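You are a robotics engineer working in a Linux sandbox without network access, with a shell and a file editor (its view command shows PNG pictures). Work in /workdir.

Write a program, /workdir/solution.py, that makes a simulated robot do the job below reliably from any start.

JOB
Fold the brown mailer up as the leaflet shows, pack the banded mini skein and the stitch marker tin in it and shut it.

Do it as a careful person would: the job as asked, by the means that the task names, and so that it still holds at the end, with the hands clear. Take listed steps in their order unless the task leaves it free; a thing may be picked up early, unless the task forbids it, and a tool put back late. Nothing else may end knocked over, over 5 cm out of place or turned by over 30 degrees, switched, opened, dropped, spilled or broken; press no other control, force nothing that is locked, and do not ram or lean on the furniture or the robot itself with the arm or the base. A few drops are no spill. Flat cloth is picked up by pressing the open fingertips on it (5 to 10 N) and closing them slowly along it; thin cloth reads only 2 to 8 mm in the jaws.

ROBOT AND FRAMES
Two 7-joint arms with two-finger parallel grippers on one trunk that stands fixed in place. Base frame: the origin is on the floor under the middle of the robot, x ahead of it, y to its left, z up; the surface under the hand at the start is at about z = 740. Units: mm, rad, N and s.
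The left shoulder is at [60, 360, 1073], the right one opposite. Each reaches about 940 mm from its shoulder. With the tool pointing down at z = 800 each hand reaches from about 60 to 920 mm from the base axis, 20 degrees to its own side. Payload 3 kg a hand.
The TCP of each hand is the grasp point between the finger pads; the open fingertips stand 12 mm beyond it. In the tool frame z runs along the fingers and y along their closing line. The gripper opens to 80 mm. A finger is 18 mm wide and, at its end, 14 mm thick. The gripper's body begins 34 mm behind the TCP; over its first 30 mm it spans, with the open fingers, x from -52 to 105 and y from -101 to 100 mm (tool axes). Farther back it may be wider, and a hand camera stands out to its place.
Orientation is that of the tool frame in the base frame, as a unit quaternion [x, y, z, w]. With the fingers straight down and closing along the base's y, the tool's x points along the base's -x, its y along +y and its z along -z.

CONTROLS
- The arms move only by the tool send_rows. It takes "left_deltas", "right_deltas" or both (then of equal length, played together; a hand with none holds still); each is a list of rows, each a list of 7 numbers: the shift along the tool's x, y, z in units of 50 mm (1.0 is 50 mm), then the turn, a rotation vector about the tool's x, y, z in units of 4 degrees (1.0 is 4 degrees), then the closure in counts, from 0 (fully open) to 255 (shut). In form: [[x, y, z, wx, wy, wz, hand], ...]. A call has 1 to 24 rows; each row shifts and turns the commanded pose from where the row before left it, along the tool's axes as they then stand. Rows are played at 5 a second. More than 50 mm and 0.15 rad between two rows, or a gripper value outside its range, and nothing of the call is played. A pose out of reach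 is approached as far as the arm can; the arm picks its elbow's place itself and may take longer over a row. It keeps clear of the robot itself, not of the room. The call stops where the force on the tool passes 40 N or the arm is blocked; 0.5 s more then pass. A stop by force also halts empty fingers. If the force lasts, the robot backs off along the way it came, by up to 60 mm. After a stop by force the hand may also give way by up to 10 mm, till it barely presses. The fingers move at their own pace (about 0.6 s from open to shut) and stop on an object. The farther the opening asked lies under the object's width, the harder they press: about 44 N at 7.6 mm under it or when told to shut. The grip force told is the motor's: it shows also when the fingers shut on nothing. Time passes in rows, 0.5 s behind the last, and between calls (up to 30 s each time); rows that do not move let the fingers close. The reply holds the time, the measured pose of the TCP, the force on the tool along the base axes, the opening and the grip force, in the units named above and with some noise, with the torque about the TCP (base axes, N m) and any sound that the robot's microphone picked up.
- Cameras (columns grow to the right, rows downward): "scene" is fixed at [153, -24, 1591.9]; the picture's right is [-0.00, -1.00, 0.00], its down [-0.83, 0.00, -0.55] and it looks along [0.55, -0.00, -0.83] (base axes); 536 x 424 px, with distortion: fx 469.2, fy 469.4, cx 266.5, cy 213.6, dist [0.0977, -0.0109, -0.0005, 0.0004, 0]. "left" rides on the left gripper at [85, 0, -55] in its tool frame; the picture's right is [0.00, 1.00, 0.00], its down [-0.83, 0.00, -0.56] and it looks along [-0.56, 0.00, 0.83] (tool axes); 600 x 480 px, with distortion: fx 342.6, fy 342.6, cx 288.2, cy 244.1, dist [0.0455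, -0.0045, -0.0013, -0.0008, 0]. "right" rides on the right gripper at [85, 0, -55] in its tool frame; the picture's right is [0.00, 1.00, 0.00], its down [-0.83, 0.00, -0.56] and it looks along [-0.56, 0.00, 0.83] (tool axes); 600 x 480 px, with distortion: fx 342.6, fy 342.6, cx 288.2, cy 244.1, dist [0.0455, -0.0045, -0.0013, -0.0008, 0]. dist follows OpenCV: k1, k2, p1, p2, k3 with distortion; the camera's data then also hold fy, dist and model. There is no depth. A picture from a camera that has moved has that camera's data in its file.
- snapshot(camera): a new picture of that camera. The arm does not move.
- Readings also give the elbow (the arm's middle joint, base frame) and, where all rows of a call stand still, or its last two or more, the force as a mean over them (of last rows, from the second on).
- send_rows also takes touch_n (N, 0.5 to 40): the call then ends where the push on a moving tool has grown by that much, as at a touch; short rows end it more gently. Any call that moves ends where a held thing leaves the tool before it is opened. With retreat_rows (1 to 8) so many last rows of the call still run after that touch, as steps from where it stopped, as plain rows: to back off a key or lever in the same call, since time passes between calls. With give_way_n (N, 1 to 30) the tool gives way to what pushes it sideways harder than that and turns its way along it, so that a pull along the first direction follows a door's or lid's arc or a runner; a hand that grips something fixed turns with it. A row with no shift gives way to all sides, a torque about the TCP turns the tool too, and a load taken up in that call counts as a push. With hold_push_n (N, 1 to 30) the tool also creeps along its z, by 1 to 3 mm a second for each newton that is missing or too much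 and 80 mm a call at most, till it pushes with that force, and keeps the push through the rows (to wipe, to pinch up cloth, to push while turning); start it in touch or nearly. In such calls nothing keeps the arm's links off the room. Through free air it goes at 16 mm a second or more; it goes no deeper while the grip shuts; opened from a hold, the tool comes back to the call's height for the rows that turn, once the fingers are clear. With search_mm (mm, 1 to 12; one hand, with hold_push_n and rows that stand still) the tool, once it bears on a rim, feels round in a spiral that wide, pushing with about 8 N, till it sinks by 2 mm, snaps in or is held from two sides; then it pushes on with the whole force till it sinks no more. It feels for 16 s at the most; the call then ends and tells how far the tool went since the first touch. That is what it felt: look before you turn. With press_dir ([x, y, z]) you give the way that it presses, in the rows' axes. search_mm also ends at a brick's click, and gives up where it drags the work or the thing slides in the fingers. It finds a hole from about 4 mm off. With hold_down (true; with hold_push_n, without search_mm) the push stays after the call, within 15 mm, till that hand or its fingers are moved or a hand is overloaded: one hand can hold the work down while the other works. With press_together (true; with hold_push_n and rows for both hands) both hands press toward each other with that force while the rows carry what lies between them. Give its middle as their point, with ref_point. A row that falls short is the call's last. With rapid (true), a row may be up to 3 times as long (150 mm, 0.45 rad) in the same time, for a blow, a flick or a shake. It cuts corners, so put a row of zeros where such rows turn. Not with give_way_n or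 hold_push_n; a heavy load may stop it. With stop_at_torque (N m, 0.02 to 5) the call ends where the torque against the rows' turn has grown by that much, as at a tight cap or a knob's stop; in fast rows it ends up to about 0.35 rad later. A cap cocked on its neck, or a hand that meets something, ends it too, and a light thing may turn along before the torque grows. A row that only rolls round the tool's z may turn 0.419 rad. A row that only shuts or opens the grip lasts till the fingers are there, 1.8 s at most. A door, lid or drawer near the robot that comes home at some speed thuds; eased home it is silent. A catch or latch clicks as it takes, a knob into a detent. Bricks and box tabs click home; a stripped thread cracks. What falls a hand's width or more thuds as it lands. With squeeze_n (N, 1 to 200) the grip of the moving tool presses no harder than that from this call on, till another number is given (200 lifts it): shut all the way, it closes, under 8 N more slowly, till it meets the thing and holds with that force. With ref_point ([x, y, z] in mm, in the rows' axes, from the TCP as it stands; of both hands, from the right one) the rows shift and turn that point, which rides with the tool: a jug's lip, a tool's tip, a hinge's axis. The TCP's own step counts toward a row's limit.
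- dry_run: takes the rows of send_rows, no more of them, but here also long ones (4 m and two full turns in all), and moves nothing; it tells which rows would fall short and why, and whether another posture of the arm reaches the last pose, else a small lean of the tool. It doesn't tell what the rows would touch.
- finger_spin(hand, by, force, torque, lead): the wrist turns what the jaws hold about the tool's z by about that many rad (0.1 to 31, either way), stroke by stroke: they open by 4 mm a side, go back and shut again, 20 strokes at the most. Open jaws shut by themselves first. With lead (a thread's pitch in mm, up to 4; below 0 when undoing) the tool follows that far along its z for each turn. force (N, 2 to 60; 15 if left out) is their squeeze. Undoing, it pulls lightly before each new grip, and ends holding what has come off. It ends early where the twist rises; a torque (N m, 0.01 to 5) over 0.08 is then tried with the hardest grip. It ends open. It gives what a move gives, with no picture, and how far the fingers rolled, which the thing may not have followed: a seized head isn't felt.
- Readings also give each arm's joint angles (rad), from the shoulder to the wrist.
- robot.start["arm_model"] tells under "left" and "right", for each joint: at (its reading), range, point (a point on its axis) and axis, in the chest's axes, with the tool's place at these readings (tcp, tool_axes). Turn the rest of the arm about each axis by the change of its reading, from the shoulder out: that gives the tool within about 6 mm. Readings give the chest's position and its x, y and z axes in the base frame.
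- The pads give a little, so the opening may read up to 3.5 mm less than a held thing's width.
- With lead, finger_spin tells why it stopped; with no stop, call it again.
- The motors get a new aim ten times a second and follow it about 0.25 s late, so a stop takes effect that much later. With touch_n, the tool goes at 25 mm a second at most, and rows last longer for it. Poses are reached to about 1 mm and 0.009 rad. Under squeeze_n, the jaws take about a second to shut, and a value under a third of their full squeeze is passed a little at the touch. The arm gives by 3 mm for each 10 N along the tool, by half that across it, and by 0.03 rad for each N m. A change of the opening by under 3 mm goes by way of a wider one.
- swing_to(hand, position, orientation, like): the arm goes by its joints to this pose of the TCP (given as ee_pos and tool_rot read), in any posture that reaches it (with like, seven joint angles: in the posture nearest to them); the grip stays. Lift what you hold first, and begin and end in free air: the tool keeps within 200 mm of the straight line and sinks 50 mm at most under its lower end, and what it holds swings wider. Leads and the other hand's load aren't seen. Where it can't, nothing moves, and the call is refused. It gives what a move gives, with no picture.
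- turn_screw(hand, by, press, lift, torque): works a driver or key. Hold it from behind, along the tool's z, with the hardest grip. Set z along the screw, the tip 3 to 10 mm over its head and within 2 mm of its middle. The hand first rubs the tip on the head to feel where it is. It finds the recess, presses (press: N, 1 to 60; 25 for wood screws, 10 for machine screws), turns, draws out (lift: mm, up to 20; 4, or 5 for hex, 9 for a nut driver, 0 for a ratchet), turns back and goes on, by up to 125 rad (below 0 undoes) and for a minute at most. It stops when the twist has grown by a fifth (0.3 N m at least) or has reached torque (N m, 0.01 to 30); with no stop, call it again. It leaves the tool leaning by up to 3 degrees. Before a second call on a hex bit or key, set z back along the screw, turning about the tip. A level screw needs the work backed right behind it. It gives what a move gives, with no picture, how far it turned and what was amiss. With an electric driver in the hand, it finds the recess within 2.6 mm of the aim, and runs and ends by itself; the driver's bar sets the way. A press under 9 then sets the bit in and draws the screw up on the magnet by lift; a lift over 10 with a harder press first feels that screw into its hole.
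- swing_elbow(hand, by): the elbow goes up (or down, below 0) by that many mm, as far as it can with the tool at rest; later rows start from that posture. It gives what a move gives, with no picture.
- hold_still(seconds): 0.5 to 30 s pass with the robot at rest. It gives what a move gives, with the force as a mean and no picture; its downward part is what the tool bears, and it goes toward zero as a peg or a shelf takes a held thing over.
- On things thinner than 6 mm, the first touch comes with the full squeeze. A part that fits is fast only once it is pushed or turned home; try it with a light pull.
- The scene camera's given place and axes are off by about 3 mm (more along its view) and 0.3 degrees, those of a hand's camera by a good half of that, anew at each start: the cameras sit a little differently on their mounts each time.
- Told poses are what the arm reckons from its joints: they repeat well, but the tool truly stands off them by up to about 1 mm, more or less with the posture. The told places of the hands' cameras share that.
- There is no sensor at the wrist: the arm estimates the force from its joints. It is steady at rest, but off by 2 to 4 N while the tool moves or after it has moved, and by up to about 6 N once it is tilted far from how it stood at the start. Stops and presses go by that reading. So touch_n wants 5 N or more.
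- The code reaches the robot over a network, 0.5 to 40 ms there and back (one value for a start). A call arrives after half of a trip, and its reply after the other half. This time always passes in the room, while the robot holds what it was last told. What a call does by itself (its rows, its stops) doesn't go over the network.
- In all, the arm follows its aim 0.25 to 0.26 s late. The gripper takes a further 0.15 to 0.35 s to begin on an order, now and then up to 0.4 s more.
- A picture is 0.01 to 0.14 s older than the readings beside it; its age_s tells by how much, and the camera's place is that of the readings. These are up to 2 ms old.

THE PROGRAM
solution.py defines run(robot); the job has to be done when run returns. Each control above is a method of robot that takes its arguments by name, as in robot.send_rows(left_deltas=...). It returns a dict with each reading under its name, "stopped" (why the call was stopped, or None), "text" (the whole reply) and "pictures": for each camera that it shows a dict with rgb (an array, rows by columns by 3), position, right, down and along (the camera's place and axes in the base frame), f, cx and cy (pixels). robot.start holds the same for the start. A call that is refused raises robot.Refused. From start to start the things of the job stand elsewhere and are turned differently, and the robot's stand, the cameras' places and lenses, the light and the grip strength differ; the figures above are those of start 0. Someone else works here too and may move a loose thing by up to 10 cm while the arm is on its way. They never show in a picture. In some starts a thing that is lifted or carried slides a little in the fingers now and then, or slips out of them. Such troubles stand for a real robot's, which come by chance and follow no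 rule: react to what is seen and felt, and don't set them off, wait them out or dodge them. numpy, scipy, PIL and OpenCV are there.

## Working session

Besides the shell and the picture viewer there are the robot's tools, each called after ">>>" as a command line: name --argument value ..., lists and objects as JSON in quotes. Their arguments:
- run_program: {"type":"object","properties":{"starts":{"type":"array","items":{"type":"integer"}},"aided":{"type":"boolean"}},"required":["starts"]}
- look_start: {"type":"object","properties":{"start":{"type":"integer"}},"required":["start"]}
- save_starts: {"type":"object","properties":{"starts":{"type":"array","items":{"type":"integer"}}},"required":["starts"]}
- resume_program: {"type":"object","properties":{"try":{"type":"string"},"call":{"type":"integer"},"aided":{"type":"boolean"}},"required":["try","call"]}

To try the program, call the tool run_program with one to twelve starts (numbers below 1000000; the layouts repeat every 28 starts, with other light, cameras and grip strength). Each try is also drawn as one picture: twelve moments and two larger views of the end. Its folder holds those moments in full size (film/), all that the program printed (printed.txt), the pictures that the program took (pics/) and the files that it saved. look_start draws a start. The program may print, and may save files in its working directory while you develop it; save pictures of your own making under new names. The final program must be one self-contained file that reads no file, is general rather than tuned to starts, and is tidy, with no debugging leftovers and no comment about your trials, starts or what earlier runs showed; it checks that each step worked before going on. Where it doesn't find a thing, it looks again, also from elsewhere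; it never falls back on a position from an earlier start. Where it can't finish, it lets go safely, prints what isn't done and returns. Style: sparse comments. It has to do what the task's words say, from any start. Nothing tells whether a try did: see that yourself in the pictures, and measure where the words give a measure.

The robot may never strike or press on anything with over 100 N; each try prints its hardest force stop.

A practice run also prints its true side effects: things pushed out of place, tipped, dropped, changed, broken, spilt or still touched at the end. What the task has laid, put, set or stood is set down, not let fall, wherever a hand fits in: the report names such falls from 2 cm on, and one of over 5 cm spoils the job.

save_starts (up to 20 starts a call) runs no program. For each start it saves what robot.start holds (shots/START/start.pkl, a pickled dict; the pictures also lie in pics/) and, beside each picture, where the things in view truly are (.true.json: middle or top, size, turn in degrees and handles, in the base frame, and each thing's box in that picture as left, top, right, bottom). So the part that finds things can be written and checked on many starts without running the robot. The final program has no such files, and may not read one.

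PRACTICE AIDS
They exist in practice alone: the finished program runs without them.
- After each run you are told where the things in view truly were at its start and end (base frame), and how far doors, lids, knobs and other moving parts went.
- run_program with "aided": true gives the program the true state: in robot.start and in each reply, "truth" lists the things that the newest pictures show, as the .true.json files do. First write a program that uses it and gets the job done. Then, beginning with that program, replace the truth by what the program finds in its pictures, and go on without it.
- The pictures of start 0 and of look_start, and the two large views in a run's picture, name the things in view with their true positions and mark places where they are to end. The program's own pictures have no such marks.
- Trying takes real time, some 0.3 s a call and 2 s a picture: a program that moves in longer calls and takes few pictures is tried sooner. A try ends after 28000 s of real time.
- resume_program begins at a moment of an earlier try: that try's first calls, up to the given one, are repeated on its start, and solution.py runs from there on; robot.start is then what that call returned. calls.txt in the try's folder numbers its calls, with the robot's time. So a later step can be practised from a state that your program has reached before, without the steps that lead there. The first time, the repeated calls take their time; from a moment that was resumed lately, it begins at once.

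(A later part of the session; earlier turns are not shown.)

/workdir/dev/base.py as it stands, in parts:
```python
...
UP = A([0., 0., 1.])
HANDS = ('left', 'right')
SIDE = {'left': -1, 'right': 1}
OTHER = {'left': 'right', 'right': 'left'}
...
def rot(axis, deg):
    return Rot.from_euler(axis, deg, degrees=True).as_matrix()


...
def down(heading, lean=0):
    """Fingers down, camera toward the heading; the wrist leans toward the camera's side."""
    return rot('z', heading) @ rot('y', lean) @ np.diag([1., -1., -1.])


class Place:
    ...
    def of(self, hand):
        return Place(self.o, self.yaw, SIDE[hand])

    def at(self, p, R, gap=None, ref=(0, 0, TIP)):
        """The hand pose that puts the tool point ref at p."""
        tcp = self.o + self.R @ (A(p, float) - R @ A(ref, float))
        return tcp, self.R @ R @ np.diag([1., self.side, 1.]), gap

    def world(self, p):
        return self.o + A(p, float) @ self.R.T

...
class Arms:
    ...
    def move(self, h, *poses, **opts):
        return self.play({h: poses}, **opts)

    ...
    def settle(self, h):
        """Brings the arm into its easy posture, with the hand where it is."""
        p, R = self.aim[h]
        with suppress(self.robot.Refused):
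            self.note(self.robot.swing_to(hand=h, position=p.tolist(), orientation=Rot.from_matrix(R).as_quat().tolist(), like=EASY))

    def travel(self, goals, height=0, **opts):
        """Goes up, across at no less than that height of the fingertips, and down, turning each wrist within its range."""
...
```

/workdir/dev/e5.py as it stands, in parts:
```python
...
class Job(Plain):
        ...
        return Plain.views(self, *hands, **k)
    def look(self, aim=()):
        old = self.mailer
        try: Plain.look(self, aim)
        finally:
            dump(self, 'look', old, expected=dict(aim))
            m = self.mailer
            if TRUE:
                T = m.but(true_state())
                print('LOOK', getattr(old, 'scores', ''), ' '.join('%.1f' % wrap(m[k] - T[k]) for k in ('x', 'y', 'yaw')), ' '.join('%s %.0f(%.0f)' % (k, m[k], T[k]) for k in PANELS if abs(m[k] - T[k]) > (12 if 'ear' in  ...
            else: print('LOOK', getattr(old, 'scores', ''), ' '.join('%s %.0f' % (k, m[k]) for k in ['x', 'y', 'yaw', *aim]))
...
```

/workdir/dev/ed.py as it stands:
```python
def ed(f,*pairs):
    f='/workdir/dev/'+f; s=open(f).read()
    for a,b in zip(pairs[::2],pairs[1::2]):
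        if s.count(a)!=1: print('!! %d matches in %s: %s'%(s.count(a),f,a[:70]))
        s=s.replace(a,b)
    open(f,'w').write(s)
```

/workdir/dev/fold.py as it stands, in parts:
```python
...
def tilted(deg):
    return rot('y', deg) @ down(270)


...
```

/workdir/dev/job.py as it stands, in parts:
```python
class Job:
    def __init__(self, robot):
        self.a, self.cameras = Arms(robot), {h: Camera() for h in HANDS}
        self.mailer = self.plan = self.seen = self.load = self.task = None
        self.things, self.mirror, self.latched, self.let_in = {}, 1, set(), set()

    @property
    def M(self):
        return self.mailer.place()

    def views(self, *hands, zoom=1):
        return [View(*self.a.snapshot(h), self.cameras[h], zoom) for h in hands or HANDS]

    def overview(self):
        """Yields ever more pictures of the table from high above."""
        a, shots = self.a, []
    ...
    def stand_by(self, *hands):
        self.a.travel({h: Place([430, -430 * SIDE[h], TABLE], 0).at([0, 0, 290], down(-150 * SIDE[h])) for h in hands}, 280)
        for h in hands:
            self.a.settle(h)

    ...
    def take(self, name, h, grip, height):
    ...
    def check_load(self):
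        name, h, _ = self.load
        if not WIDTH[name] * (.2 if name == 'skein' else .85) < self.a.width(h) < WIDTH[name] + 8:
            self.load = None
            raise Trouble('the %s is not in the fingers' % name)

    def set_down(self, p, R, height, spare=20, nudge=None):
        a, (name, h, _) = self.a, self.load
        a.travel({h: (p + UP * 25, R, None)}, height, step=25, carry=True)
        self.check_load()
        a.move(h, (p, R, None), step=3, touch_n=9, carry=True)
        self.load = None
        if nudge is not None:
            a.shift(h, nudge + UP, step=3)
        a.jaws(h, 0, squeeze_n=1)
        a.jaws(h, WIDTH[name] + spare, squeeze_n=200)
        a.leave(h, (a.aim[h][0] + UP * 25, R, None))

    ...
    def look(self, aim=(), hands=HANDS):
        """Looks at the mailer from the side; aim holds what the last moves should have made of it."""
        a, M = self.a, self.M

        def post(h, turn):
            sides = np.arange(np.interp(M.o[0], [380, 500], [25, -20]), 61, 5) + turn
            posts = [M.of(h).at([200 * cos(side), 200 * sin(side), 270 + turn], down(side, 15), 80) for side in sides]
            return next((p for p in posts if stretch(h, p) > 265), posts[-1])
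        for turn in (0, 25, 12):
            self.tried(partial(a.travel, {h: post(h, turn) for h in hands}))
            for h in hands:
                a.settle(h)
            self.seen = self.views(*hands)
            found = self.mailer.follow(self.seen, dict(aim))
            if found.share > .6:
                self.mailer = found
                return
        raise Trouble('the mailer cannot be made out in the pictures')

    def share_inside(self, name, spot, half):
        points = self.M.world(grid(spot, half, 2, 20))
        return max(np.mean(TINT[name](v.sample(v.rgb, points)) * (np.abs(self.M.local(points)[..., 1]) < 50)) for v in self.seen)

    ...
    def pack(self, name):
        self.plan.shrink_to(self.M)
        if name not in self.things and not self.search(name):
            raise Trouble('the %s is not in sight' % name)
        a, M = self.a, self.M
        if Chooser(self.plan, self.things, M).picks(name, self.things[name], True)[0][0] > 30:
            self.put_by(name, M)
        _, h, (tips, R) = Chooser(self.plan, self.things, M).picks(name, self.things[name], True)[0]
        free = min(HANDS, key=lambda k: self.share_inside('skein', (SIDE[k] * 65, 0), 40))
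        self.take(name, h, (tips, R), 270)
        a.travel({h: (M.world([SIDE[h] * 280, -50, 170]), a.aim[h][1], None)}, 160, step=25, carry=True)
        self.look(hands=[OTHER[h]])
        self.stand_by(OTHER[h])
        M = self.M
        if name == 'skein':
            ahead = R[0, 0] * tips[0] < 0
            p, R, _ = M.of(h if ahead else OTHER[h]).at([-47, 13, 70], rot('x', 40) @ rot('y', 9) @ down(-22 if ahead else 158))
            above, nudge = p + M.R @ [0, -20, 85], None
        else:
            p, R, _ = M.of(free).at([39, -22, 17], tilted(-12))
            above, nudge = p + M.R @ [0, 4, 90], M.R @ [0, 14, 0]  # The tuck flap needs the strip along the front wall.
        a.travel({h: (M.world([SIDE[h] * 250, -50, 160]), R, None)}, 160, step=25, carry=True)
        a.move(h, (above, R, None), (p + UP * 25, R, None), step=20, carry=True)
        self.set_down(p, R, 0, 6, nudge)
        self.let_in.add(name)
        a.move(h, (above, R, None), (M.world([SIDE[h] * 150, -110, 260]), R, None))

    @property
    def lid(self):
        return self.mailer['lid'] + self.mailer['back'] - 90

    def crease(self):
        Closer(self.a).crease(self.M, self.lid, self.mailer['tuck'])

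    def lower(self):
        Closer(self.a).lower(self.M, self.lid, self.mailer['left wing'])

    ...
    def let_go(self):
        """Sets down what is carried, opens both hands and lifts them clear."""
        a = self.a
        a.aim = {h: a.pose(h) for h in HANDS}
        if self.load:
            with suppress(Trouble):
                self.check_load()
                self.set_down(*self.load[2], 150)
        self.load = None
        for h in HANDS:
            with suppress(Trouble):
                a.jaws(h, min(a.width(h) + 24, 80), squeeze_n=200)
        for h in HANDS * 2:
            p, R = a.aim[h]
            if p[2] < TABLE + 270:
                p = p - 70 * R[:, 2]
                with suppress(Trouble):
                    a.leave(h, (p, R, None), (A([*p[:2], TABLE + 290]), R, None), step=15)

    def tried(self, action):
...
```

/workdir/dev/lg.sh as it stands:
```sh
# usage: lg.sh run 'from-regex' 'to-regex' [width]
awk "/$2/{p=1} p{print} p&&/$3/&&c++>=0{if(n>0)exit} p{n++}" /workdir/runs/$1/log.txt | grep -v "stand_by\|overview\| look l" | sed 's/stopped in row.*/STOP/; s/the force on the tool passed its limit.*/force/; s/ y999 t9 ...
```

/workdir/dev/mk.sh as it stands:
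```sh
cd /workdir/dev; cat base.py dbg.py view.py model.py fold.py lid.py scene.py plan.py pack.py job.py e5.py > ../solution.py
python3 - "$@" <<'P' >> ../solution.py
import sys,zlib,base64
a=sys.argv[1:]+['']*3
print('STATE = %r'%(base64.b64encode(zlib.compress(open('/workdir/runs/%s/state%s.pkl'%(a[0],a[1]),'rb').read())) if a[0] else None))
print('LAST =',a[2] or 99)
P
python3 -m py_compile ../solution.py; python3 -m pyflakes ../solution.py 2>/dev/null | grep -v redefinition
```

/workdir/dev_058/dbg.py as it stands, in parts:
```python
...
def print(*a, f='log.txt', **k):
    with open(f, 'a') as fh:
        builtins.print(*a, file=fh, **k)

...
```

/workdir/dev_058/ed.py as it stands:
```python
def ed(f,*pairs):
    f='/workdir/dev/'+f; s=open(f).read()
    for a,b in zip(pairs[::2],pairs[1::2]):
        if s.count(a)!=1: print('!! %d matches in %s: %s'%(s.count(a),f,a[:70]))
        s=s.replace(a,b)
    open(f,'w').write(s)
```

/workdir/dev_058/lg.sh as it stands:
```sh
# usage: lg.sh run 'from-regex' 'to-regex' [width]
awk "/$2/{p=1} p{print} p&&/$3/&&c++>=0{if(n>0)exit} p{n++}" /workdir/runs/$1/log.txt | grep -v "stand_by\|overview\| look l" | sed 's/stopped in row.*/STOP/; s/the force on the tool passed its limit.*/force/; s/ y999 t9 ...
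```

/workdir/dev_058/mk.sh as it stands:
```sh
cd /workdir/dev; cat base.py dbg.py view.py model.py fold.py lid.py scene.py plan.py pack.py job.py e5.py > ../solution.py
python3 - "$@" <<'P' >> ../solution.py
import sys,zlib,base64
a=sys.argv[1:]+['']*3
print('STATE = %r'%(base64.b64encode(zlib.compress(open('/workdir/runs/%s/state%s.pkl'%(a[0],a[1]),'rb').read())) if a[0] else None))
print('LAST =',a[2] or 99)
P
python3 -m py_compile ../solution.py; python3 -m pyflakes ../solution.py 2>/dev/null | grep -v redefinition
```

```bash
cd /workdir/dev; python3 - <<'E'
from ed import ed
s=open('job.py').read()
a=s.index("        free = min(HANDS, key"); b=s.index("    @property\n    def lid")
s=s[:a]+'''        if name == 'skein':
            ahead = R[0, 0] * tips[0] < 0
            end, hold = h if ahead else OTHER[h], rot('x', 40) @ rot('y', 9) @ down(-22 if ahead else 158)
            spot, above, back = [-47, 13, 70], [-47, -7, 155], 0
        else:
            # The tin is pushed back, since the tuck flap needs the strip along the front wall.
            end, hold = min(HANDS, key=lambda k: self.share_inside('skein', (SIDE[k] * 65, 0), 40)), tilted(-12)
            spot, above, back = [39, -22, 17], [39, -18, 107], 14
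        self.take(name, h, (tips, R), 270)
        a.travel({h: (M.world([SIDE[h] * 250, -50, 170]), M.of(end).at(spot, hold)[1], None)}, 160, step=25, carry=True)
        self.look(hands=[OTHER[h]])
        self.stand_by(OTHER[h])
        self.check_load()
        M = self.M.of(end)
        p, R, _ = M.at(spot, hold)
        a.move(h, M.at(above, hold), (p + UP * 25, R, None), step=20, carry=True)
        self.let_in.add(name)
        self.set_down(p, R, 0, 6, M.R @ [0, back, 0])
        a.move(h, M.at(above, hold), (M.of(h).world([150, -110, 260]), R, None))
        a.settle(h)

'''+s[b:]
open('job.py','w').write(s)
ed('job.py','spare=20, nudge=None','spare=20, nudge=0','if nudge is not None:','if np.any(nudge):',
'''            self.tried(partial(a.travel, {h: post(h, turn) for h in hands}))
''','''            with suppress(Trouble):
                a.travel({h: post(h, turn) for h in hands})
''')
E
sh mk.sh
```

```text
(no output)
```

>>> run_program --starts '[1,2,4,5,6,8]' --aided true

```text
start 1: the program ran to its end; ended at 536 s after 266 calls; force stops 0; side effects: mini skein is still touched; picture: runs/060_start1/film.png
truly, at the start (base frame, mm): brown mailer middle [622.0, 98.0, 741.0], turned -135.0 degrees; banded mini skein middle [867.0, 324.0, 752.0], turned 120.0 degrees; brown mailer inside top [625.0, 95.0, 743.0], turned -135.0 degrees; stitch marker tin middle [538.0, -152.0, 749.0], turned 73.0 degrees; brown mailer right inner wall middle [479.0, -42.0, 741.0], turned to 0.0 degrees (shut 90.0, open 0.0); brown mailer right wall top middle [505.0, -17.0, 741.0], turned to 0.0 degrees (shut 90.0, open 0.0); brown mailer right back ear middle [601.0, -43.0, 741.0], turned to 0.0 degrees (shut 90.0, open 0.0);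 brown mailer right outer wall middle [532.0, 9.0, 741.0], turned to -0.0 degrees (shut 90.0, open 0.0); brown mailer right lid wing middle [667.0, -100.0, 741.0], turned to 0.0 degrees (shut 90.0, open 0.0); brown mailer left front ear middle [643.0, 239.0, 741.0], turned to -0.0 degrees (shut 90.0, open 0.0); brown mailer front wall middle [561.0, 160.0, 741.0], turned to 0.0 degrees (shut 90.0, open 0.0); brown mailer right front ear middle [481.0, 80.0, 741.0], turned to -0.0 degrees (shut 90.0, open 0.0); brown mailer left outer wall middle [713.0, 187.0, 741.0], turned to -0.0 degrees (shut 90.0, open 0.0); brown mailer left wall top middle [739.0, 213.0, 741.0], turned to 0.0 degrees (shut 90.0, open 0.0); brown mailer left inner wall middle [765.0, 238.0, 741.0], turned to 0.0 degrees (shut 90.0, open 0.0); brown mailer back wall middle [684.0, 36.0, 741.0], turned to -0.0 degrees (shut 90.0, open 0.0)
truly, at the end (base frame, mm): brown mailer middle [502.0, -52.0, 741.0], turned -98.0 degrees; banded mini skein middle [488.0, 180.0, 889.0]; brown mailer inside top [506.0, -52.0, 743.0], turned -98.0 degrees; stitch marker tin middle [629.0, -337.0, 749.0], turned 72.0 degrees; brown mailer left lid wing middle [577.0, 46.0, 861.0], turned to 1.4 degrees (shut 90.0, open 0.0); brown mailer left wall top middle [514.0, 38.0, 809.0], turned to 89.9 degrees (shut 90.0, open 0.0); brown mailer left outer wall middle [515.0, 41.0, 775.0], turned to 89.6 degrees (shut 90.0, open 0.0); brown mailer left inner wall middle [514.0, 34.0, 776.0], turned to 89.5 degrees (shut 90.0, open 0.0); brown mailer left back ear middle [546.0, 33.0, 775.0], turned to 89.5 degrees (shut 90.0, open 0.0); brown mailer tuck flap middle [559.0, -60.0, 942.0], turned to 15.8 degrees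 (shut 90.0, open 0.0); brown mailer lid middle [563.0, -60.0, 861.0], turned to 0.7 degrees (shut 90.0, open 0.0); brown mailer front wall middle [449.0, -44.0, 775.0], turned to 90.0 degrees (shut 90.0, open 0.0); brown mailer back wall middle [558.0, -60.0, 775.0], turned to 86.3 degrees (shut 90.0, open 0.0); brown mailer right lid wing middle [548.0, -166.0, 861.0], turned to 0.0 degrees (shut 90.0, open 0.0); brown mailer right wall top middle [490.0, -141.0, 809.0], turned to 89.5 degrees (shut 90.0, open 0.0); brown mailer right inner wall middle [490.0, -137.0, 776.0], turned to 89.9 degrees (shut 90.0, open 0.0)
truly, parts that move: brown mailer right inner wall turns from 90 (shut) to 0 (open) degrees: 0 at the start, 0 to 129.2 on the way, 89.9 at the end; brown mailer right wall top turns from 90 (shut) to 0 (open) degrees: 0 at the start, -4 to 90.7 on the way, 89.5 at the end; brown mailer right back ear turns from 90 (shut) to 0 (open) degrees: 0 at the start, -0.2 to 139.6 on the way, 89.4 at the end; brown mailer right outer wall turns from 90 (shut) to 0 (open) degrees: -0 at the start, -0 to 90.5 on the way, 89.6 at the end; brown mailer right lid wing turns from 90 (shut) to 0 (open) degrees: 0 at the start, 0 to 0 on the way, 0 at the end; brown mailer left front ear turns from 90 (shut) to 0 (open) degrees: -0 at the start, -40.6 to 160.8 on the way, 89.5 at the end; brown mailer front wall turns from 90 (shut) to 0 (open) degrees: 0 at the start, -0.3 to 151.4 on the way, 90 at the end; brown mailer right front ear turns from 90 (shut) to 0 (open) degrees: -0 at the start, -40.6 to 156.8 on the way, 89.5 at the end
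Hitch: the tin is not in the fingers
Traceback (most recent call last):

start 2: the program ran to its end; ended at 497 s after 244 calls; force stops 0; side effects: mini skein is still touched; picture: runs/060_start2/film.png
truly, at the start (base frame, mm): brown mailer middle [529.0, -101.0, 741.0], turned -166.0 degrees; banded mini skein middle [795.0, 111.0, 752.0], turned -84.0 degrees; brown mailer inside top [530.0, -105.0, 743.0], turned -166.0 degrees; stitch marker tin middle [371.0, -267.0, 749.0], turned -104.0 degrees; brown mailer right lid wing middle [468.0, -295.0, 741.0], turned to 0.0 degrees (shut 90.0, open 0.0); brown mailer right back ear middle [440.0, -212.0, 741.0], turned to 0.0 degrees (shut 90.0, open 0.0); brown mailer lid middle [571.0, -269.0, 741.0], turned to -0.0 degrees (shut 90.0, open 0.0); brown mailer tuck flap middle [591.0, -349.0, 741.0], turned to -0.0 degrees (shut 90.0, open 0.0); brown mailer back wall middle [551.0, -186.0, 741.0], turned to -0.0 degrees (shut 90.0, open 0.0); brown mailer right outer wall middle [406.0, -131.0, 741.0], turned to -0.0 degrees (shut 90.0, open 0.0); brown mailer right wall top middle [370.0, -140.0, 741.0], turned to 0.0 degrees (shut 90.0, open 0.0); brown mailer right inner wall middle [335.0, -149.0, 741.0], turned to 0.0 degrees (shut 90.0, open 0.0); brown mailer left lid wing middle [675.0, -243.0, 741.0], turned to 0.0 degrees (shut 90.0, open 0.0); brown mailer left back ear middle [661.0, -157.0, 741.0], turned to 0.0 degrees (shut 90.0, open 0.0); brown mailer right front ear middle [398.0, -45.0, 741.0], turned to -0.0 degrees (shut 90.0, open 0.0); brown mailer left front ear middle [619.0, 10.0, 741.0], turned to -0.0 degrees (shut 90.0, open 0.0)
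truly, at the end (base frame, mm): brown mailer middle [503.0, -151.0, 741.0], turned -98.0 degrees; banded mini skein middle [487.0, 81.0, 888.0]; brown mailer inside top [507.0, -151.0, 743.0], turned -98.0 degrees; stitch marker tin middle [630.0, -447.0, 749.0], turned -104.0 degrees; brown mailer left lid wing middle [583.0, -54.0, 860.0], turned to 1.3 degrees (shut 90.0, open 0.0); brown mailer left wall top middle [515.0, -61.0, 809.0], turned to 88.2 degrees (shut 90.0, open 0.0); brown mailer left outer wall middle [516.0, -58.0, 775.0], turned to 89.6 degrees (shut 90.0, open 0.0); brown mailer left inner wall middle [515.0, -65.0, 776.0], turned to 91.2 degrees (shut 90.0, open 0.0); brown mailer left back ear middle [548.0, -66.0, 775.0], turned to 89.4 degrees (shut 90.0, open 0.0); brown mailer right lid wing middle [555.0, -265.0, 860.0], turned to 0.1 degrees (shut 90.0, open 0.0); brown mailer tuck flap middle [572.0, -160.0, 942.0], turned to 16.3 degrees (shut 90.0, open 0.0); brown mailer lid middle [570.0, -160.0, 860.0], turned to -3.1 degrees (shut 90.0, open 0.0); brown mailer front wall middle [450.0, -144.0, 775.0], turned to 90.2 degrees (shut 90.0, open 0.0); brown mailer back wall middle [560.0, -158.0, 775.0], turned to 85.2 degrees (shut 90.0, open 0.0); brown mailer right wall top middle [491.0, -240.0, 809.0], turned to 89.8 degrees (shut 90.0, open 0.0); brown mailer right outer wall middle [491.0, -244.0, 775.0], turned to 89.6 degrees (shut 90.0, open 0.0)
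truly, parts that move: brown mailer right lid wing turns from 90 (shut) to 0 (open) degrees: 0 at the start, 0 to 0.7 on the way, 0.1 at the end; brown mailer right back ear turns from 90 (shut) to 0 (open) degrees: 0 at the start, 0 to 139.3 on the way, 89.4 at the end; brown mailer lid turns from 90 (shut) to 0 (open) degrees: -0 at the start, -16.1 to 11.2 on the way, -3.1 at the end; brown mailer tuck flap turns from 90 (shut) to 0 (open) degrees: -0 at the start, -9.4 to 89.5 on the way, 16.3 at the end; brown mailer back wall turns from 90 (shut) to 0 (open) degrees: -0 at the start, -0 to 134.1 on the way, 85.2 at the end; brown mailer right outer wall turns from 90 (shut) to 0 (open) degrees: -0 at the start, -0 to 90.5 on the way, 89.6 at the end; brown mailer right wall top turns from 90 (shut) to 0 (open) degrees: 0 at the start, -4.1 to 91 on the way, 89.8 at the end; brown mailer right inner wall turns from 90 (shut) to 0 (open) degrees: 0 at the start, 0 to 129.8 on the way, 89.6 at the end
Traceback (most recent call last):

start 4: the program ran to its end; ended at 653 s after 350 calls; force stops 1, the hardest at 40 N; side effects: none; picture: runs/060_start4/film.png
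truly, at the start (base frame, mm): brown mailer middle [440.0, 86.0, 741.0], turned -94.0 degrees; banded mini skein middle [376.0, 385.0, 752.0], turned -9.0 degrees; brown mailer inside top [444.0, 86.0, 743.0], turned -94.0 degrees; stitch marker tin middle [503.0, -252.0, 749.0], turned 150.0 degrees; brown mailer left inner wall middle [454.0, 286.0, 741.0], turned to 0.0 degrees (shut 90.0, open 0.0); brown mailer left wall top middle [451.0, 250.0, 741.0], turned to 0.0 degrees (shut 90.0, open 0.0); brown mailer left outer wall middle [449.0, 213.0, 741.0], turned to -0.0 degrees (shut 90.0, open 0.0); brown mailer left front ear middle [362.0, 206.0, 741.0], turned to -0.0 degrees (shut 90.0, open 0.0); brown mailer left back ear middle [534.0, 194.0, 741.0], turned to 0.0 degrees (shut 90.0, open 0.0); brown mailer right back ear middle [518.0, -33.0, 741.0], turned to 0.0 degrees (shut 90.0, open 0.0); brown mailer right lid wing middle [606.0, -32.0, 741.0], turned to 0.0 degrees (shut 90.0, open 0.0); brown mailer right inner wall middle [427.0, -113.0, 741.0], turned to 0.0 degrees (shut 90.0, open 0.0); brown mailer right wall top middle [429.0, -77.0, 741.0], turned to 0.0 degrees (shut 90.0, open 0.0); brown mailer right outer wall middle [431.0, -40.0, 741.0], turned to -0.0 degrees (shut 90.0, open 0.0); brown mailer front wall middle [353.0, 92.0, 741.0], turned to 0.0 degrees (shut 90.0, open 0.0); brown mailer left lid wing middle [620.0, 181.0, 741.0], turned to 0.0 degrees (shut 90.0, open 0.0)
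truly, at the end (base frame, mm): brown mailer middle [504.0, 111.0, 741.0], turned -82.0 degrees; banded mini skein middle [641.0, 390.0, 752.0]; brown mailer inside top [508.0, 112.0, 743.0], turned -82.0 degrees; stitch marker tin middle [454.0, -242.0, 749.0], turned 150.0 degrees; brown mailer left lid wing middle [555.0, 226.0, 860.0], turned to 0.0 degrees (shut 90.0, open 0.0); brown mailer right lid wing middle [584.0, 15.0, 860.0], turned to 1.4 degrees (shut 90.0, open 0.0); brown mailer left wall top middle [491.0, 201.0, 809.0], turned to 88.5 degrees (shut 90.0, open 0.0); brown mailer right wall top middle [516.0, 22.0, 809.0], turned to 89.5 degrees (shut 90.0, open 0.0); brown mailer tuck flap middle [573.0, 121.0, 942.0], turned to 15.6 degrees (shut 90.0, open 0.0); brown mailer left outer wall middle [491.0, 204.0, 775.0], turned to 89.6 degrees (shut 90.0, open 0.0); brown mailer right outer wall middle [517.0, 19.0, 775.0], turned to 89.6 degrees (shut 90.0, open 0.0); brown mailer left inner wall middle [492.0, 197.0, 776.0], turned to 90.9 degrees (shut 90.0, open 0.0); brown mailer right inner wall middle [516.0, 26.0, 776.0], turned to 89.9 degrees (shut 90.0, open 0.0); brown mailer lid middle [570.0, 121.0, 860.0], turned to -3.5 degrees (shut 90.0, open 0.0); brown mailer left back ear middle [524.0, 205.0, 775.0], turned to 89.4 degrees (shut 90.0, open 0.0); brown mailer right back ear middle [548.0, 27.0, 775.0], turned to 89.4 degrees (shut 90.0, open 0.0)
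truly, parts that move: brown mailer left inner wall turns from 90 (shut) to 0 (open) degrees: 0 at the start, 0 to 125.2 on the way, 90.9 at the end; brown mailer left wall top turns from 90 (shut) to 0 (open) degrees: 0 at the start, -4.1 to 89.9 on the way, 88.5 at the end; brown mailer left outer wall turns from 90 (shut) to 0 (open) degrees: -0 at the start, -0 to 90.5 on the way, 89.6 at the end; brown mailer left front ear turns from 90 (shut) to 0 (open) degrees: -0 at the start, -45.2 to 154.2 on the way, 89.5 at the end; brown mailer left back ear turns from 90 (shut) to 0 (open) degrees: 0 at the start, -0.5 to 139.7 on the way, 89.4 at the end; brown mailer right back ear turns from 90 (shut) to 0 (open) degrees: 0 at the start, -0.5 to 139.4 on the way, 89.4 at the end; brown mailer right lid wing turns from 90 (shut) to 0 (open) degrees: 0 at the start, 0 to 4.3 on the way, 1.4 at the end; brown mailer right inner wall turns from 90 (shut) to 0 (open) degrees: 0 at the start, 0 to 110 on the way, 89.9 at the end
Hitch: the fingers met something beside the skein
Hitch: the fingers met something beside the skein
Hitch: the fingers met something beside the skein
Hitch: the fingers met something beside the skein
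Not done: packing the skein and all that follows it (it failed four times).

start 5: the program ran to its end; ended at 722 s after 364 calls; force stops 2, the hardest at 40 N; side effects: none; picture: runs/060_start5/film.png
truly, at the start (base frame, mm): brown mailer middle [569.0, -4.0, 741.0], turned -112.0 degrees; banded mini skein middle [791.0, 233.0, 752.0], turned 112.0 degrees; brown mailer inside top [573.0, -6.0, 743.0], turned -112.0 degrees; stitch marker tin middle [374.0, -194.0, 749.0], turned -20.0 degrees; brown mailer right lid wing middle [690.0, -168.0, 741.0], turned to 0.0 degrees (shut 90.0, open 0.0); brown mailer right back ear middle [607.0, -142.0, 741.0], turned to 0.0 degrees (shut 90.0, open 0.0); brown mailer right wall top middle [508.0, -156.0, 741.0], turned to 0.0 degrees (shut 90.0, open 0.0); brown mailer right inner wall middle [494.0, -190.0, 741.0], turned to 0.0 degrees (shut 90.0, open 0.0); brown mailer right outer wall middle [522.0, -122.0, 741.0], turned to -0.0 degrees (shut 90.0, open 0.0); brown mailer lid middle [730.0, -69.0, 741.0], turned to -0.0 degrees (shut 90.0, open 0.0); mailer leaflet middle [862.0, -367.0, 873.0], turned -135.0 degrees; brown mailer back wall middle [650.0, -37.0, 741.0], turned to -0.0 degrees (shut 90.0, open 0.0); brown mailer tuck flap middle [806.0, -100.0, 741.0], turned to -0.0 degrees (shut 90.0, open 0.0); brown mailer right front ear middle [447.0, -78.0, 741.0], turned to -0.0 degrees (shut 90.0, open 0.0); brown mailer left lid wing middle [770.0, 30.0, 741.0], turned to 0.0 degrees (shut 90.0, open 0.0); brown mailer front wall middle [488.0, 28.0, 741.0], turned to 0.0 degrees (shut 90.0, open 0.0)
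truly, at the end (base frame, mm): brown mailer middle [495.0, -149.0, 741.0], turned -97.0 degrees; banded mini skein middle [791.0, 233.0, 752.0], turned 112.0 degrees; brown mailer inside top [499.0, -150.0, 743.0], turned -97.0 degrees; stitch marker tin middle [598.0, -511.0, 749.0], turned -20.0 degrees; brown mailer left lid wing middle [554.0, -52.0, 861.0], turned to 29.3 degrees (shut 90.0, open 0.0); brown mailer right lid wing middle [540.0, -262.0, 861.0], turned to -0.5 degrees (shut 90.0, open 0.0); brown mailer tuck flap middle [549.0, -156.0, 943.0], turned to 12.5 degrees (shut 90.0, open 0.0); brown mailer right wall top middle [484.0, -239.0, 809.0], turned to 90.3 degrees (shut 90.0, open 0.0); brown mailer left front ear middle [477.0, -57.0, 774.0], turned to 91.4 degrees (shut 90.0, open 0.0); brown mailer right outer wall middle [484.0, -242.0, 775.0], turned to 89.6 degrees (shut 90.0, open 0.0); brown mailer right inner wall middle [485.0, -235.0, 776.0], turned to 89.1 degrees (shut 90.0, open 0.0); brown mailer lid middle [553.0, -156.0, 861.0], turned to -0.0 degrees (shut 90.0, open 0.0); brown mailer left inner wall middle [520.0, 48.0, 750.0], turned to 14.3 degrees (shut 90.0, open 0.0); brown mailer left back ear middle [538.0, -60.0, 774.0], turned to 81.8 degrees (shut 90.0, open 0.0); brown mailer right back ear middle [515.0, -242.0, 774.0], turned to 89.5 degrees (shut 90.0, open 0.0); brown mailer left wall top middle [516.0, 13.0, 742.0], turned to 0.0 degrees (shut 90.0, open 0.0)
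truly, parts that move: brown mailer right lid wing turns from 90 (shut) to 0 (open) degrees: 0 at the start, -0.6 to 0.1 on the way, -0.5 at the end; brown mailer right back ear turns from 90 (shut) to 0 (open) degrees: 0 at the start, 0 to 139.7 on the way, 89.5 at the end; brown mailer right wall top turns from 90 (shut) to 0 (open) degrees: 0 at the start, -4.1 to 91.4 on the way, 90.3 at the end; brown mailer right inner wall turns from 90 (shut) to 0 (open) degrees: 0 at the start, 0 to 126.6 on the way, 89.1 at the end; brown mailer right outer wall turns from 90 (shut) to 0 (open) degrees: -0 at the start, -0 to 90.5 on the way, 89.6 at the end; brown mailer lid turns from 90 (shut) to 0 (open) degrees: -0 at the start, -14.6 to 11.6 on the way, -0 at the end; brown mailer back wall turns from 90 (shut) to 0 (open) degrees: -0 at the start, -0 to 132.8 on the way, 88.1 at the end; brown mailer tuck flap turns from 90 (shut) to 0 (open) degrees: -0 at the start, -10.1 to 89.5 on the way, 12.5 at the end
Hitch: stopped in row 3 (right hand): the force on the tool passed its limit at 40 N (the readings are from after the stop); the commanded pose is now
Hitch: stopped in row 2 (right hand): the force on the tool passed its limit at 40 N (the readings are from after the stop); the commanded pose is now
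Hitch: the tabs did not click
Hitch: the tabs did not click
Hitch: the tabs did not click
Not done: locking the sides and all that follows it (it failed four times).

start 6: the program ran to its end; ended at 489 s after 244 calls; force stops 0; side effects: mini skein is still touched; picture: runs/060_start6/film.png
truly, at the start (base frame, mm): brown mailer middle [436.0, -5.0, 741.0], turned -104.0 degrees; banded mini skein middle [365.0, 265.0, 752.0], turned 109.0 degrees; brown mailer inside top [439.0, -6.0, 743.0], turned -104.0 degrees; stitch marker tin middle [548.0, -237.0, 749.0], turned 150.0 degrees; brown mailer left inner wall middle [482.0, 189.0, 741.0], turned to 0.0 degrees (shut 90.0, open 0.0); brown mailer left wall top middle [474.0, 154.0, 741.0], turned to 0.0 degrees (shut 90.0, open 0.0); brown mailer left back ear middle [546.0, 85.0, 741.0], turned to 0.0 degrees (shut 90.0, open 0.0); brown mailer left outer wall middle [465.0, 118.0, 741.0], turned to -0.0 degrees (shut 90.0, open 0.0); brown mailer left lid wing middle [629.0, 58.0, 741.0], turned to 0.0 degrees (shut 90.0, open 0.0); brown mailer right lid wing middle [579.0, -150.0, 741.0], turned to 0.0 degrees (shut 90.0, open 0.0); brown mailer left front ear middle [379.0, 126.0, 741.0], turned to -0.0 degrees (shut 90.0, open 0.0); brown mailer back wall middle [521.0, -26.0, 741.0], turned to -0.0 degrees (shut 90.0, open 0.0); brown mailer right back ear middle [492.0, -136.0, 741.0], turned to 0.0 degrees (shut 90.0, open 0.0); brown mailer lid middle [604.0, -46.0, 741.0], turned to -0.0 degrees (shut 90.0, open 0.0); folded toddler t-shirt middle [655.0, 461.0, 770.0], turned -89.0 degrees; brown mailer tuck flap middle [684.0, -65.0, 741.0], turned to -0.0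 degrees (shut 90.0, open 0.0)
truly, at the end (base frame, mm): brown mailer middle [502.0, -153.0, 741.0], turned -98.0 degrees; banded mini skein middle [499.0, 132.0, 879.0]; brown mailer inside top [506.0, -154.0, 743.0], turned -98.0 degrees; stitch marker tin middle [823.0, -286.0, 749.0], turned 150.0 degrees; brown mailer left lid wing middle [580.0, -56.0, 860.0], turned to 1.4 degrees (shut 90.0, open 0.0); brown mailer left wall top middle [515.0, -64.0, 809.0], turned to 89.5 degrees (shut 90.0, open 0.0); brown mailer left front ear middle [485.0, -60.0, 774.0], turned to 89.5 degrees (shut 90.0, open 0.0); brown mailer left outer wall middle [516.0, -61.0, 775.0], turned to 89.6 degrees (shut 90.0, open 0.0); brown mailer left inner wall middle [515.0, -68.0, 776.0], turned to 89.9 degrees (shut 90.0, open 0.0); brown mailer left back ear middle [548.0, -69.0, 776.0], turned to 89.4 degrees (shut 90.0, open 0.0); brown mailer right lid wing middle [550.0, -268.0, 860.0], turned to 0.5 degrees (shut 90.0, open 0.0); brown mailer tuck flap middle [563.0, -162.0, 942.0], turned to 15.6 degrees (shut 90.0, open 0.0); brown mailer lid middle [565.0, -162.0, 861.0], turned to 0.6 degrees (shut 90.0, open 0.0); brown mailer front wall middle [448.0, -145.0, 775.0], turned to 88.5 degrees (shut 90.0, open 0.0); brown mailer back wall middle [559.0, -161.0, 775.0], turned to 85.1 degrees (shut 90.0, open 0.0); brown mailer right wall top middle [490.0, -243.0, 809.0], turned to 89.1 degrees (shut 90.0, open 0.0)
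truly, parts that move: brown mailer left inner wall turns from 90 (shut) to 0 (open) degrees: 0 at the start, 0 to 127.2 on the way, 89.9 at the end; brown mailer left wall top turns from 90 (shut) to 0 (open) degrees: 0 at the start, -4.1 to 90.6 on the way, 89.5 at the end; brown mailer left back ear turns from 90 (shut) to 0 (open) degrees: 0 at the start, 0 to 140.1 on the way, 89.4 at the end; brown mailer left outer wall turns from 90 (shut) to 0 (open) degrees: -0 at the start, -0 to 90.5 on the way, 89.6 at the end; brown mailer left lid wing turns from 90 (shut) to 0 (open) degrees: 0 at the start, 0 to 4.1 on the way, 1.4 at the end; brown mailer right lid wing turns from 90 (shut) to 0 (open) degrees: 0 at the start, 0 to 0.7 on the way, 0.5 at the end; brown mailer left front ear turns from 90 (shut) to 0 (open) degrees: -0 at the start, -33 to 160.7 on the way, 89.5 at the end; brown mailer back wall turns from 90 (shut) to 0 (open) degrees: -0 at the start, -0 to 131.7 on the way, 85.1 at the end
Traceback (most recent call last):

start 8: the program ran to its end; ended at 507 s after 252 calls; force stops 0; side effects: mini skein is still touched; picture: runs/060_start8/film.png
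truly, at the start (base frame, mm): brown mailer middle [429.0, 339.0, 741.0], turned -91.0 degrees; banded mini skein middle [571.0, 609.0, 752.0], turned 75.0 degrees; brown mailer inside top [433.0, 339.0, 743.0], turned -91.0 degrees; stitch marker tin middle [538.0, 140.0, 749.0], turned -126.0 degrees; brown mailer left wall top middle [432.0, 502.0, 741.0], turned to 0.0 degrees (shut 90.0, open 0.0); brown mailer left inner wall middle [433.0, 539.0, 741.0], turned to 0.0 degrees (shut 90.0, open 0.0); brown mailer left outer wall middle [432.0, 466.0, 741.0], turned to -0.0 degrees (shut 90.0, open 0.0); brown mailer left front ear middle [345.0, 454.0, 741.0], turned to -0.0 degrees (shut 90.0, open 0.0); brown mailer left back ear middle [517.0, 451.0, 741.0], turned to 0.0 degrees (shut 90.0, open 0.0); brown mailer front wall middle [342.0, 340.0, 741.0], turned to 0.0 degrees (shut 90.0, open 0.0); brown mailer back wall middle [517.0, 337.0, 741.0], turned to -0.0 degrees (shut 90.0, open 0.0); brown mailer left lid wing middle [604.0, 442.0, 741.0], turned to 0.0 degrees (shut 90.0, open 0.0); brown mailer right inner wall middle [426.0, 139.0, 741.0], turned to 0.0 degrees (shut 90.0, open 0.0); brown mailer right wall top middle [427.0, 175.0, 741.0], turned to 0.0 degrees (shut 90.0, open 0.0); brown mailer right back ear middle [514.0, 223.0, 741.0], turned to 0.0 degrees (shut 90.0, open 0.0); brown mailer right lid wing middle [601.0, 229.0, 741.0], turned to 0.0 degrees (shut 90.0, open 0.0)
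truly, at the end (base frame, mm): brown mailer middle [503.0, 173.0, 741.0], turned -82.0 degrees; banded mini skein middle [420.0, 446.0, 881.0]; stitch marker tin middle [709.0, 17.0, 749.0], turned -125.0 degrees; brown mailer left lid wing middle [552.0, 288.0, 860.0], turned to 0.1 degrees (shut 90.0, open 0.0); brown mailer left wall top middle [490.0, 262.0, 809.0], turned to 89.8 degrees (shut 90.0, open 0.0); brown mailer left outer wall middle [490.0, 266.0, 775.0], turned to 89.6 degrees (shut 90.0, open 0.0); brown mailer tuck flap middle [569.0, 182.0, 942.0], turned to 15.5 degrees (shut 90.0, open 0.0); brown mailer lid middle [567.0, 182.0, 860.0], turned to -4.5 degrees (shut 90.0, open 0.0); brown mailer front wall middle [450.0, 165.0, 775.0], turned to 89.9 degrees (shut 90.0, open 0.0); brown mailer back wall middle [558.0, 181.0, 775.0], turned to 87.0 degrees (shut 90.0, open 0.0); brown mailer right wall top middle [516.0, 84.0, 809.0], turned to 89.3 degrees (shut 90.0, open 0.0); brown mailer right inner wall middle [515.0, 87.0, 776.0], turned to 90.1 degrees (shut 90.0, open 0.0); brown mailer right outer wall middle [516.0, 80.0, 775.0], turned to 89.6 degrees (shut 90.0, open 0.0); brown mailer right lid wing middle [581.0, 76.0, 860.0], turned to 1.3 degrees (shut 90.0, open 0.0); pink toddler t-shirt middle [430.0, 823.0, 762.0], its own corners (two of the hem, then the upper outer ends) [[486.0, 868.0, 756.0], [483.0, 836.0, 741.0], [427.0, 851.0, 741.0], [484.0, 719.0, 741.0]], the middle of its top edge [395.0, 807.0, 744.0], 23% lying open; mailer leaflet middle [849.0, 300.0, 873.0], turned -94.0 degrees
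truly, parts that move: brown mailer left wall top turns from 90 (shut) to 0 (open) degrees: 0 at the start, -3.9 to 92.5 on the way, 89.8 at the end; brown mailer left inner wall turns from 90 (shut) to 0 (open) degrees: 0 at the start, -0.6 to 109 on the way, 89.6 at the end; brown mailer left outer wall turns from 90 (shut) to 0 (open) degrees: -0 at the start, -0 to 90.9 on the way, 89.6 at the end; brown mailer left front ear turns from 90 (shut) to 0 (open) degrees: -0 at the start, -31 to 156.2 on the way, 89.5 at the end; brown mailer left back ear turns from 90 (shut) to 0 (open) degrees: 0 at the start, -0.9 to 139.4 on the way, 89.5 at the end; brown mailer front wall turns from 90 (shut) to 0 (open) degrees: 0 at the start, 0 to 149.1 on the way, 89.9 at the end; brown mailer back wall turns from 90 (shut) to 0 (open) degrees: -0 at the start, -0 to 135 on the way, 87 at the end; brown mailer left lid wing turns from 90 (shut) to 0 (open) degrees: 0 at the start, 0 to 0.1 on the way, 0.1 at the end
Traceback (most recent call last):
```

```bash
cd /workdir/dev; tail -4 ../runs/060_start2/log.txt | cut -c1-150; grep -B7 "^Hitch" ../runs/060_start1/log.txt | cut -c1-120; echo; grep -m1 -B4 "^Hitch" ../runs/060_start4/log.txt | cut -c1-120; grep "limit" ../runs/060_start4/log.txt | cut -c1-100; echo; sh lg.sh 060_start5 'STEP 6 ' 'Hitch' 130 | tail -22;  grep -n "^Hitch\|^STEP" ../runs/060_start5/log.txt | cut -c1-40 | tr '\n' ' '
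```

```text
    self.look(hands=[OTHER[h]])
    ~~~~~~~~~^^^^^^^^^^^^^^^^^^
TypeError: Job.look() got an unexpected keyword argument 'hands'

7 10s stand_by l(-99 -370 290.0)w79.9  
9 14s take r(239 121 60.7)w79.9 |T 516 -156 749 y73 t0 
10 0s pic |T 509 -157 749 y73 t0 
11 16s take r(247 110 34.9)w62.2 |T 445 -167 749 y72 t0 
12 18s take r(246 110 5.1)w62.2  
13 23s take r(246 110 5.2)w0.0  
14 24s take r(246 110 19.9)w0.0  
Hitch: the tin is not in the fingers

256 507s stand_by r(526 -148 290.3)w79.9  
258 512s take l(-283 162 60.9)w79.9  
260 514s take l(-280 166 37.0)w49.0  
261 516s take l(-280 165 15.8)w49.0  touch
Hitch: the fingers met something beside the skein
165 338s feel_table l(-250 1 0.6)w5.8  stopped in row 14 (left hand): the force on the tool passed i

31:STEP 0 lifting the front and back aft 40:Hitch: stopped in row 3 (right hand): 57:STEP 1 folding the front and back aft 83:STEP 2 folding the ears in after call 106:STEP 3 folding the ears in after cal 129:STEP 4 lifting the sides after call  141:STEP 5 locking the sides after call  175:Hitch: stopped in row 2 (right hand) 222:Hitch: the tabs did not click 269:Hitch: the tabs did not click 316:Hitch: the tabs did not click 
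```

```bash
cd /workdir/dev; python3 - <<'E'
from ed import ed
ed('e5.py','def look(self, aim=()):','def look(self, aim=(), **k):','Plain.look(self, aim)','Plain.look(self, aim, **k)')
E
sed -n '32,40p;142,182p' ../runs/060_start5/log.txt | sed 's/stopped in row.*/STOP/; s/ [0-9]*s / /; s/  */ /g' | cut -c1-120; ls ../runs/060_start4/film | head -20 | tr '\n' ' '; python3 -c "
import cv2,glob,numpy as np
f=sorted(glob.glob('/workdir/runs/060_start4/film/*'))
a=cv2.imread(f[-1]);b=cv2.imread(f[-4]);print(a.shape,f[-1],f[-4])
cv2.imwrite('/tmp/m.png',np.hstack([cv2.resize(x,(560,420)) for x in (a,b)]))"
```

```text
47 start_walls l(-151 -138 121.5)w0.0 r(82 250 121.4)w0.0 
48 buckle l(-26 -139 5.5)w0.0 r(-23 302 4.5)w0.0 
49 feel_table l(-27 -139 0.8)w0.0 touch
50 feel_table r(-24 302 0.1)w0.0 
51 feel_table r(-24 302 0.1)w0.0 
52 buckle l(-27 -130 1.0)F(0 -6 2)w0.0 r(-23 295 0.2)F(3 9 2)w0.0 
53 buckle l(-28 -136 6.0)w0.0 F=19 |M 479 -149 742 y-99 t0 
54 buckle l(-28 -137 6.0)w0.0 r(-24 301 0.3)w0.0 STOP
Hitch: STOP
173 hold_front l(-44 -52 38.3)w36.0 B=63 
174 hold_front l(-45 -54 38.3)w2.8 |M 501 -157 741 y-98 t0 
175 hold_front l(-45 -54 38.2)w2.8 |M 500 -150 741 y-98 t0 
176 raise_side r(222 -6 11.4)w49.9 B=65 
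177 scoop r(164 -6 53.2)w49.9 rt=13 ri=54 
178 scoop r(181 -5 49.2)w13.9 rt=11 ri=57 
179 scoop r(180 -6 49.5)w2.5 ri=63 
180 raise_side r(154 -6 98.9)w2.5 ro=42 rt=4 ri=36 
181 raise_side r(96 -6 123.0)w2.8 rbe=89 ro=88 rt=-4 ri=6 
183 raise_side r(135 -5 112.7)w2.5 rbe=81 ro=59 rt=1 ri=24 
184 raise_side r(135 -5 112.2)w49.9 ro=49 
185 raise_side r(135 -6 147.2)w49.9 ro=46 
186 roll_side r(210 -6 85.7)w49.9 
187 roll_side r(132 -7 83.2)w49.9 rbe=84 ro=78 rt=6 ri=39 
188 roll_side r(116 -7 77.9)w49.9 rbe=87 ro=84 rt=10 ri=50 
189 roll_side r(103 -7 70.7)F(5 3 4)w49.6 rbe=90 ro=90 rt=19 ri=56 |M 501 -148 741 y-98 t0 
190 roll_side r(73 -7 64.6)w49.9 rt=31 ri=63 
191 roll_side l(-44 -55 38.2)w29.8 
192 roll_side l(-173 -31 125.7)w80.0 
193 roll_side l(-119 110 117.9)w80.0 rt=29 ri=65 
194 roll_side l(-118 22 118.2)w80.0 B=86 lw=2 
195 roll_side r(76 -7 31.2)w42.2 rfe=90 ro=88 ri=114 |M 499 -148 741 y-96 t0 
196 roll_side r(80 -7 29.8)w30.7 ro=89 rt=26 ri=127 |M 498 -151 741 y-96 t0 
197 roll_side r(89 -8 29.0)w9.9 rt=52 lw=4 |M 500 -151 742 y-97 t0 
198 roll_side r(90 -9 29.0)w8.7 rt=57 ri=122 
199 roll_side r(89 -8 29.2)w9.9 ri=120 
200 roll_side r(90 -7 25.7)F(4 -5 30)w10.5 rt=70 ri=109 lw=2 
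201 roll_side r(90 -7 24.8)w9.9 rt=81 ri=99 heard: click, click
202 roll_side l(-119 25 117.9)w80.0 
203 roll_side r(90 -8 24.9)w9.3 |M 502 -150 742 y-98 t0 
204 roll_side r(90 -8 24.9)w9.6 
205 roll_side r(90 -7 23.6)F(3 -7 29)w9.9 rt=90 ri=90 
206 roll_side r(90 -6 23.8)w9.6 STOP
Hitch: STOP
207 let_go l(-119 22 118.0)w80.0 
208 let_go r(90 -6 23.9)w33.5 
209 let_go l(-175 25 283.4)w80.0 lid=1 
210 let_go r(92 -8 277.6)w33.5 
211 look l(-189 -67 270.3)w80.0 r(188 -73 269.3)w79.7 
LOOK [(0, 97), (-2029, 76), (-96, 97)] 1.4 -1.0 -0.6 
216 hold_front l(-44 -52 38.2)w35.6 
00_0s.png 01_25s.png 02_62s.png 03_87s.png 04_111s.png 05_143s.png 06_208s.png 07_265s.png 08_329s.png 09_409s.png 10_565s.png 11_653s.png (400, 640, 3) /workdir/runs/060_start4/film/11_653s.png /workdir/runs/060_start4/film/08_329s.png
```

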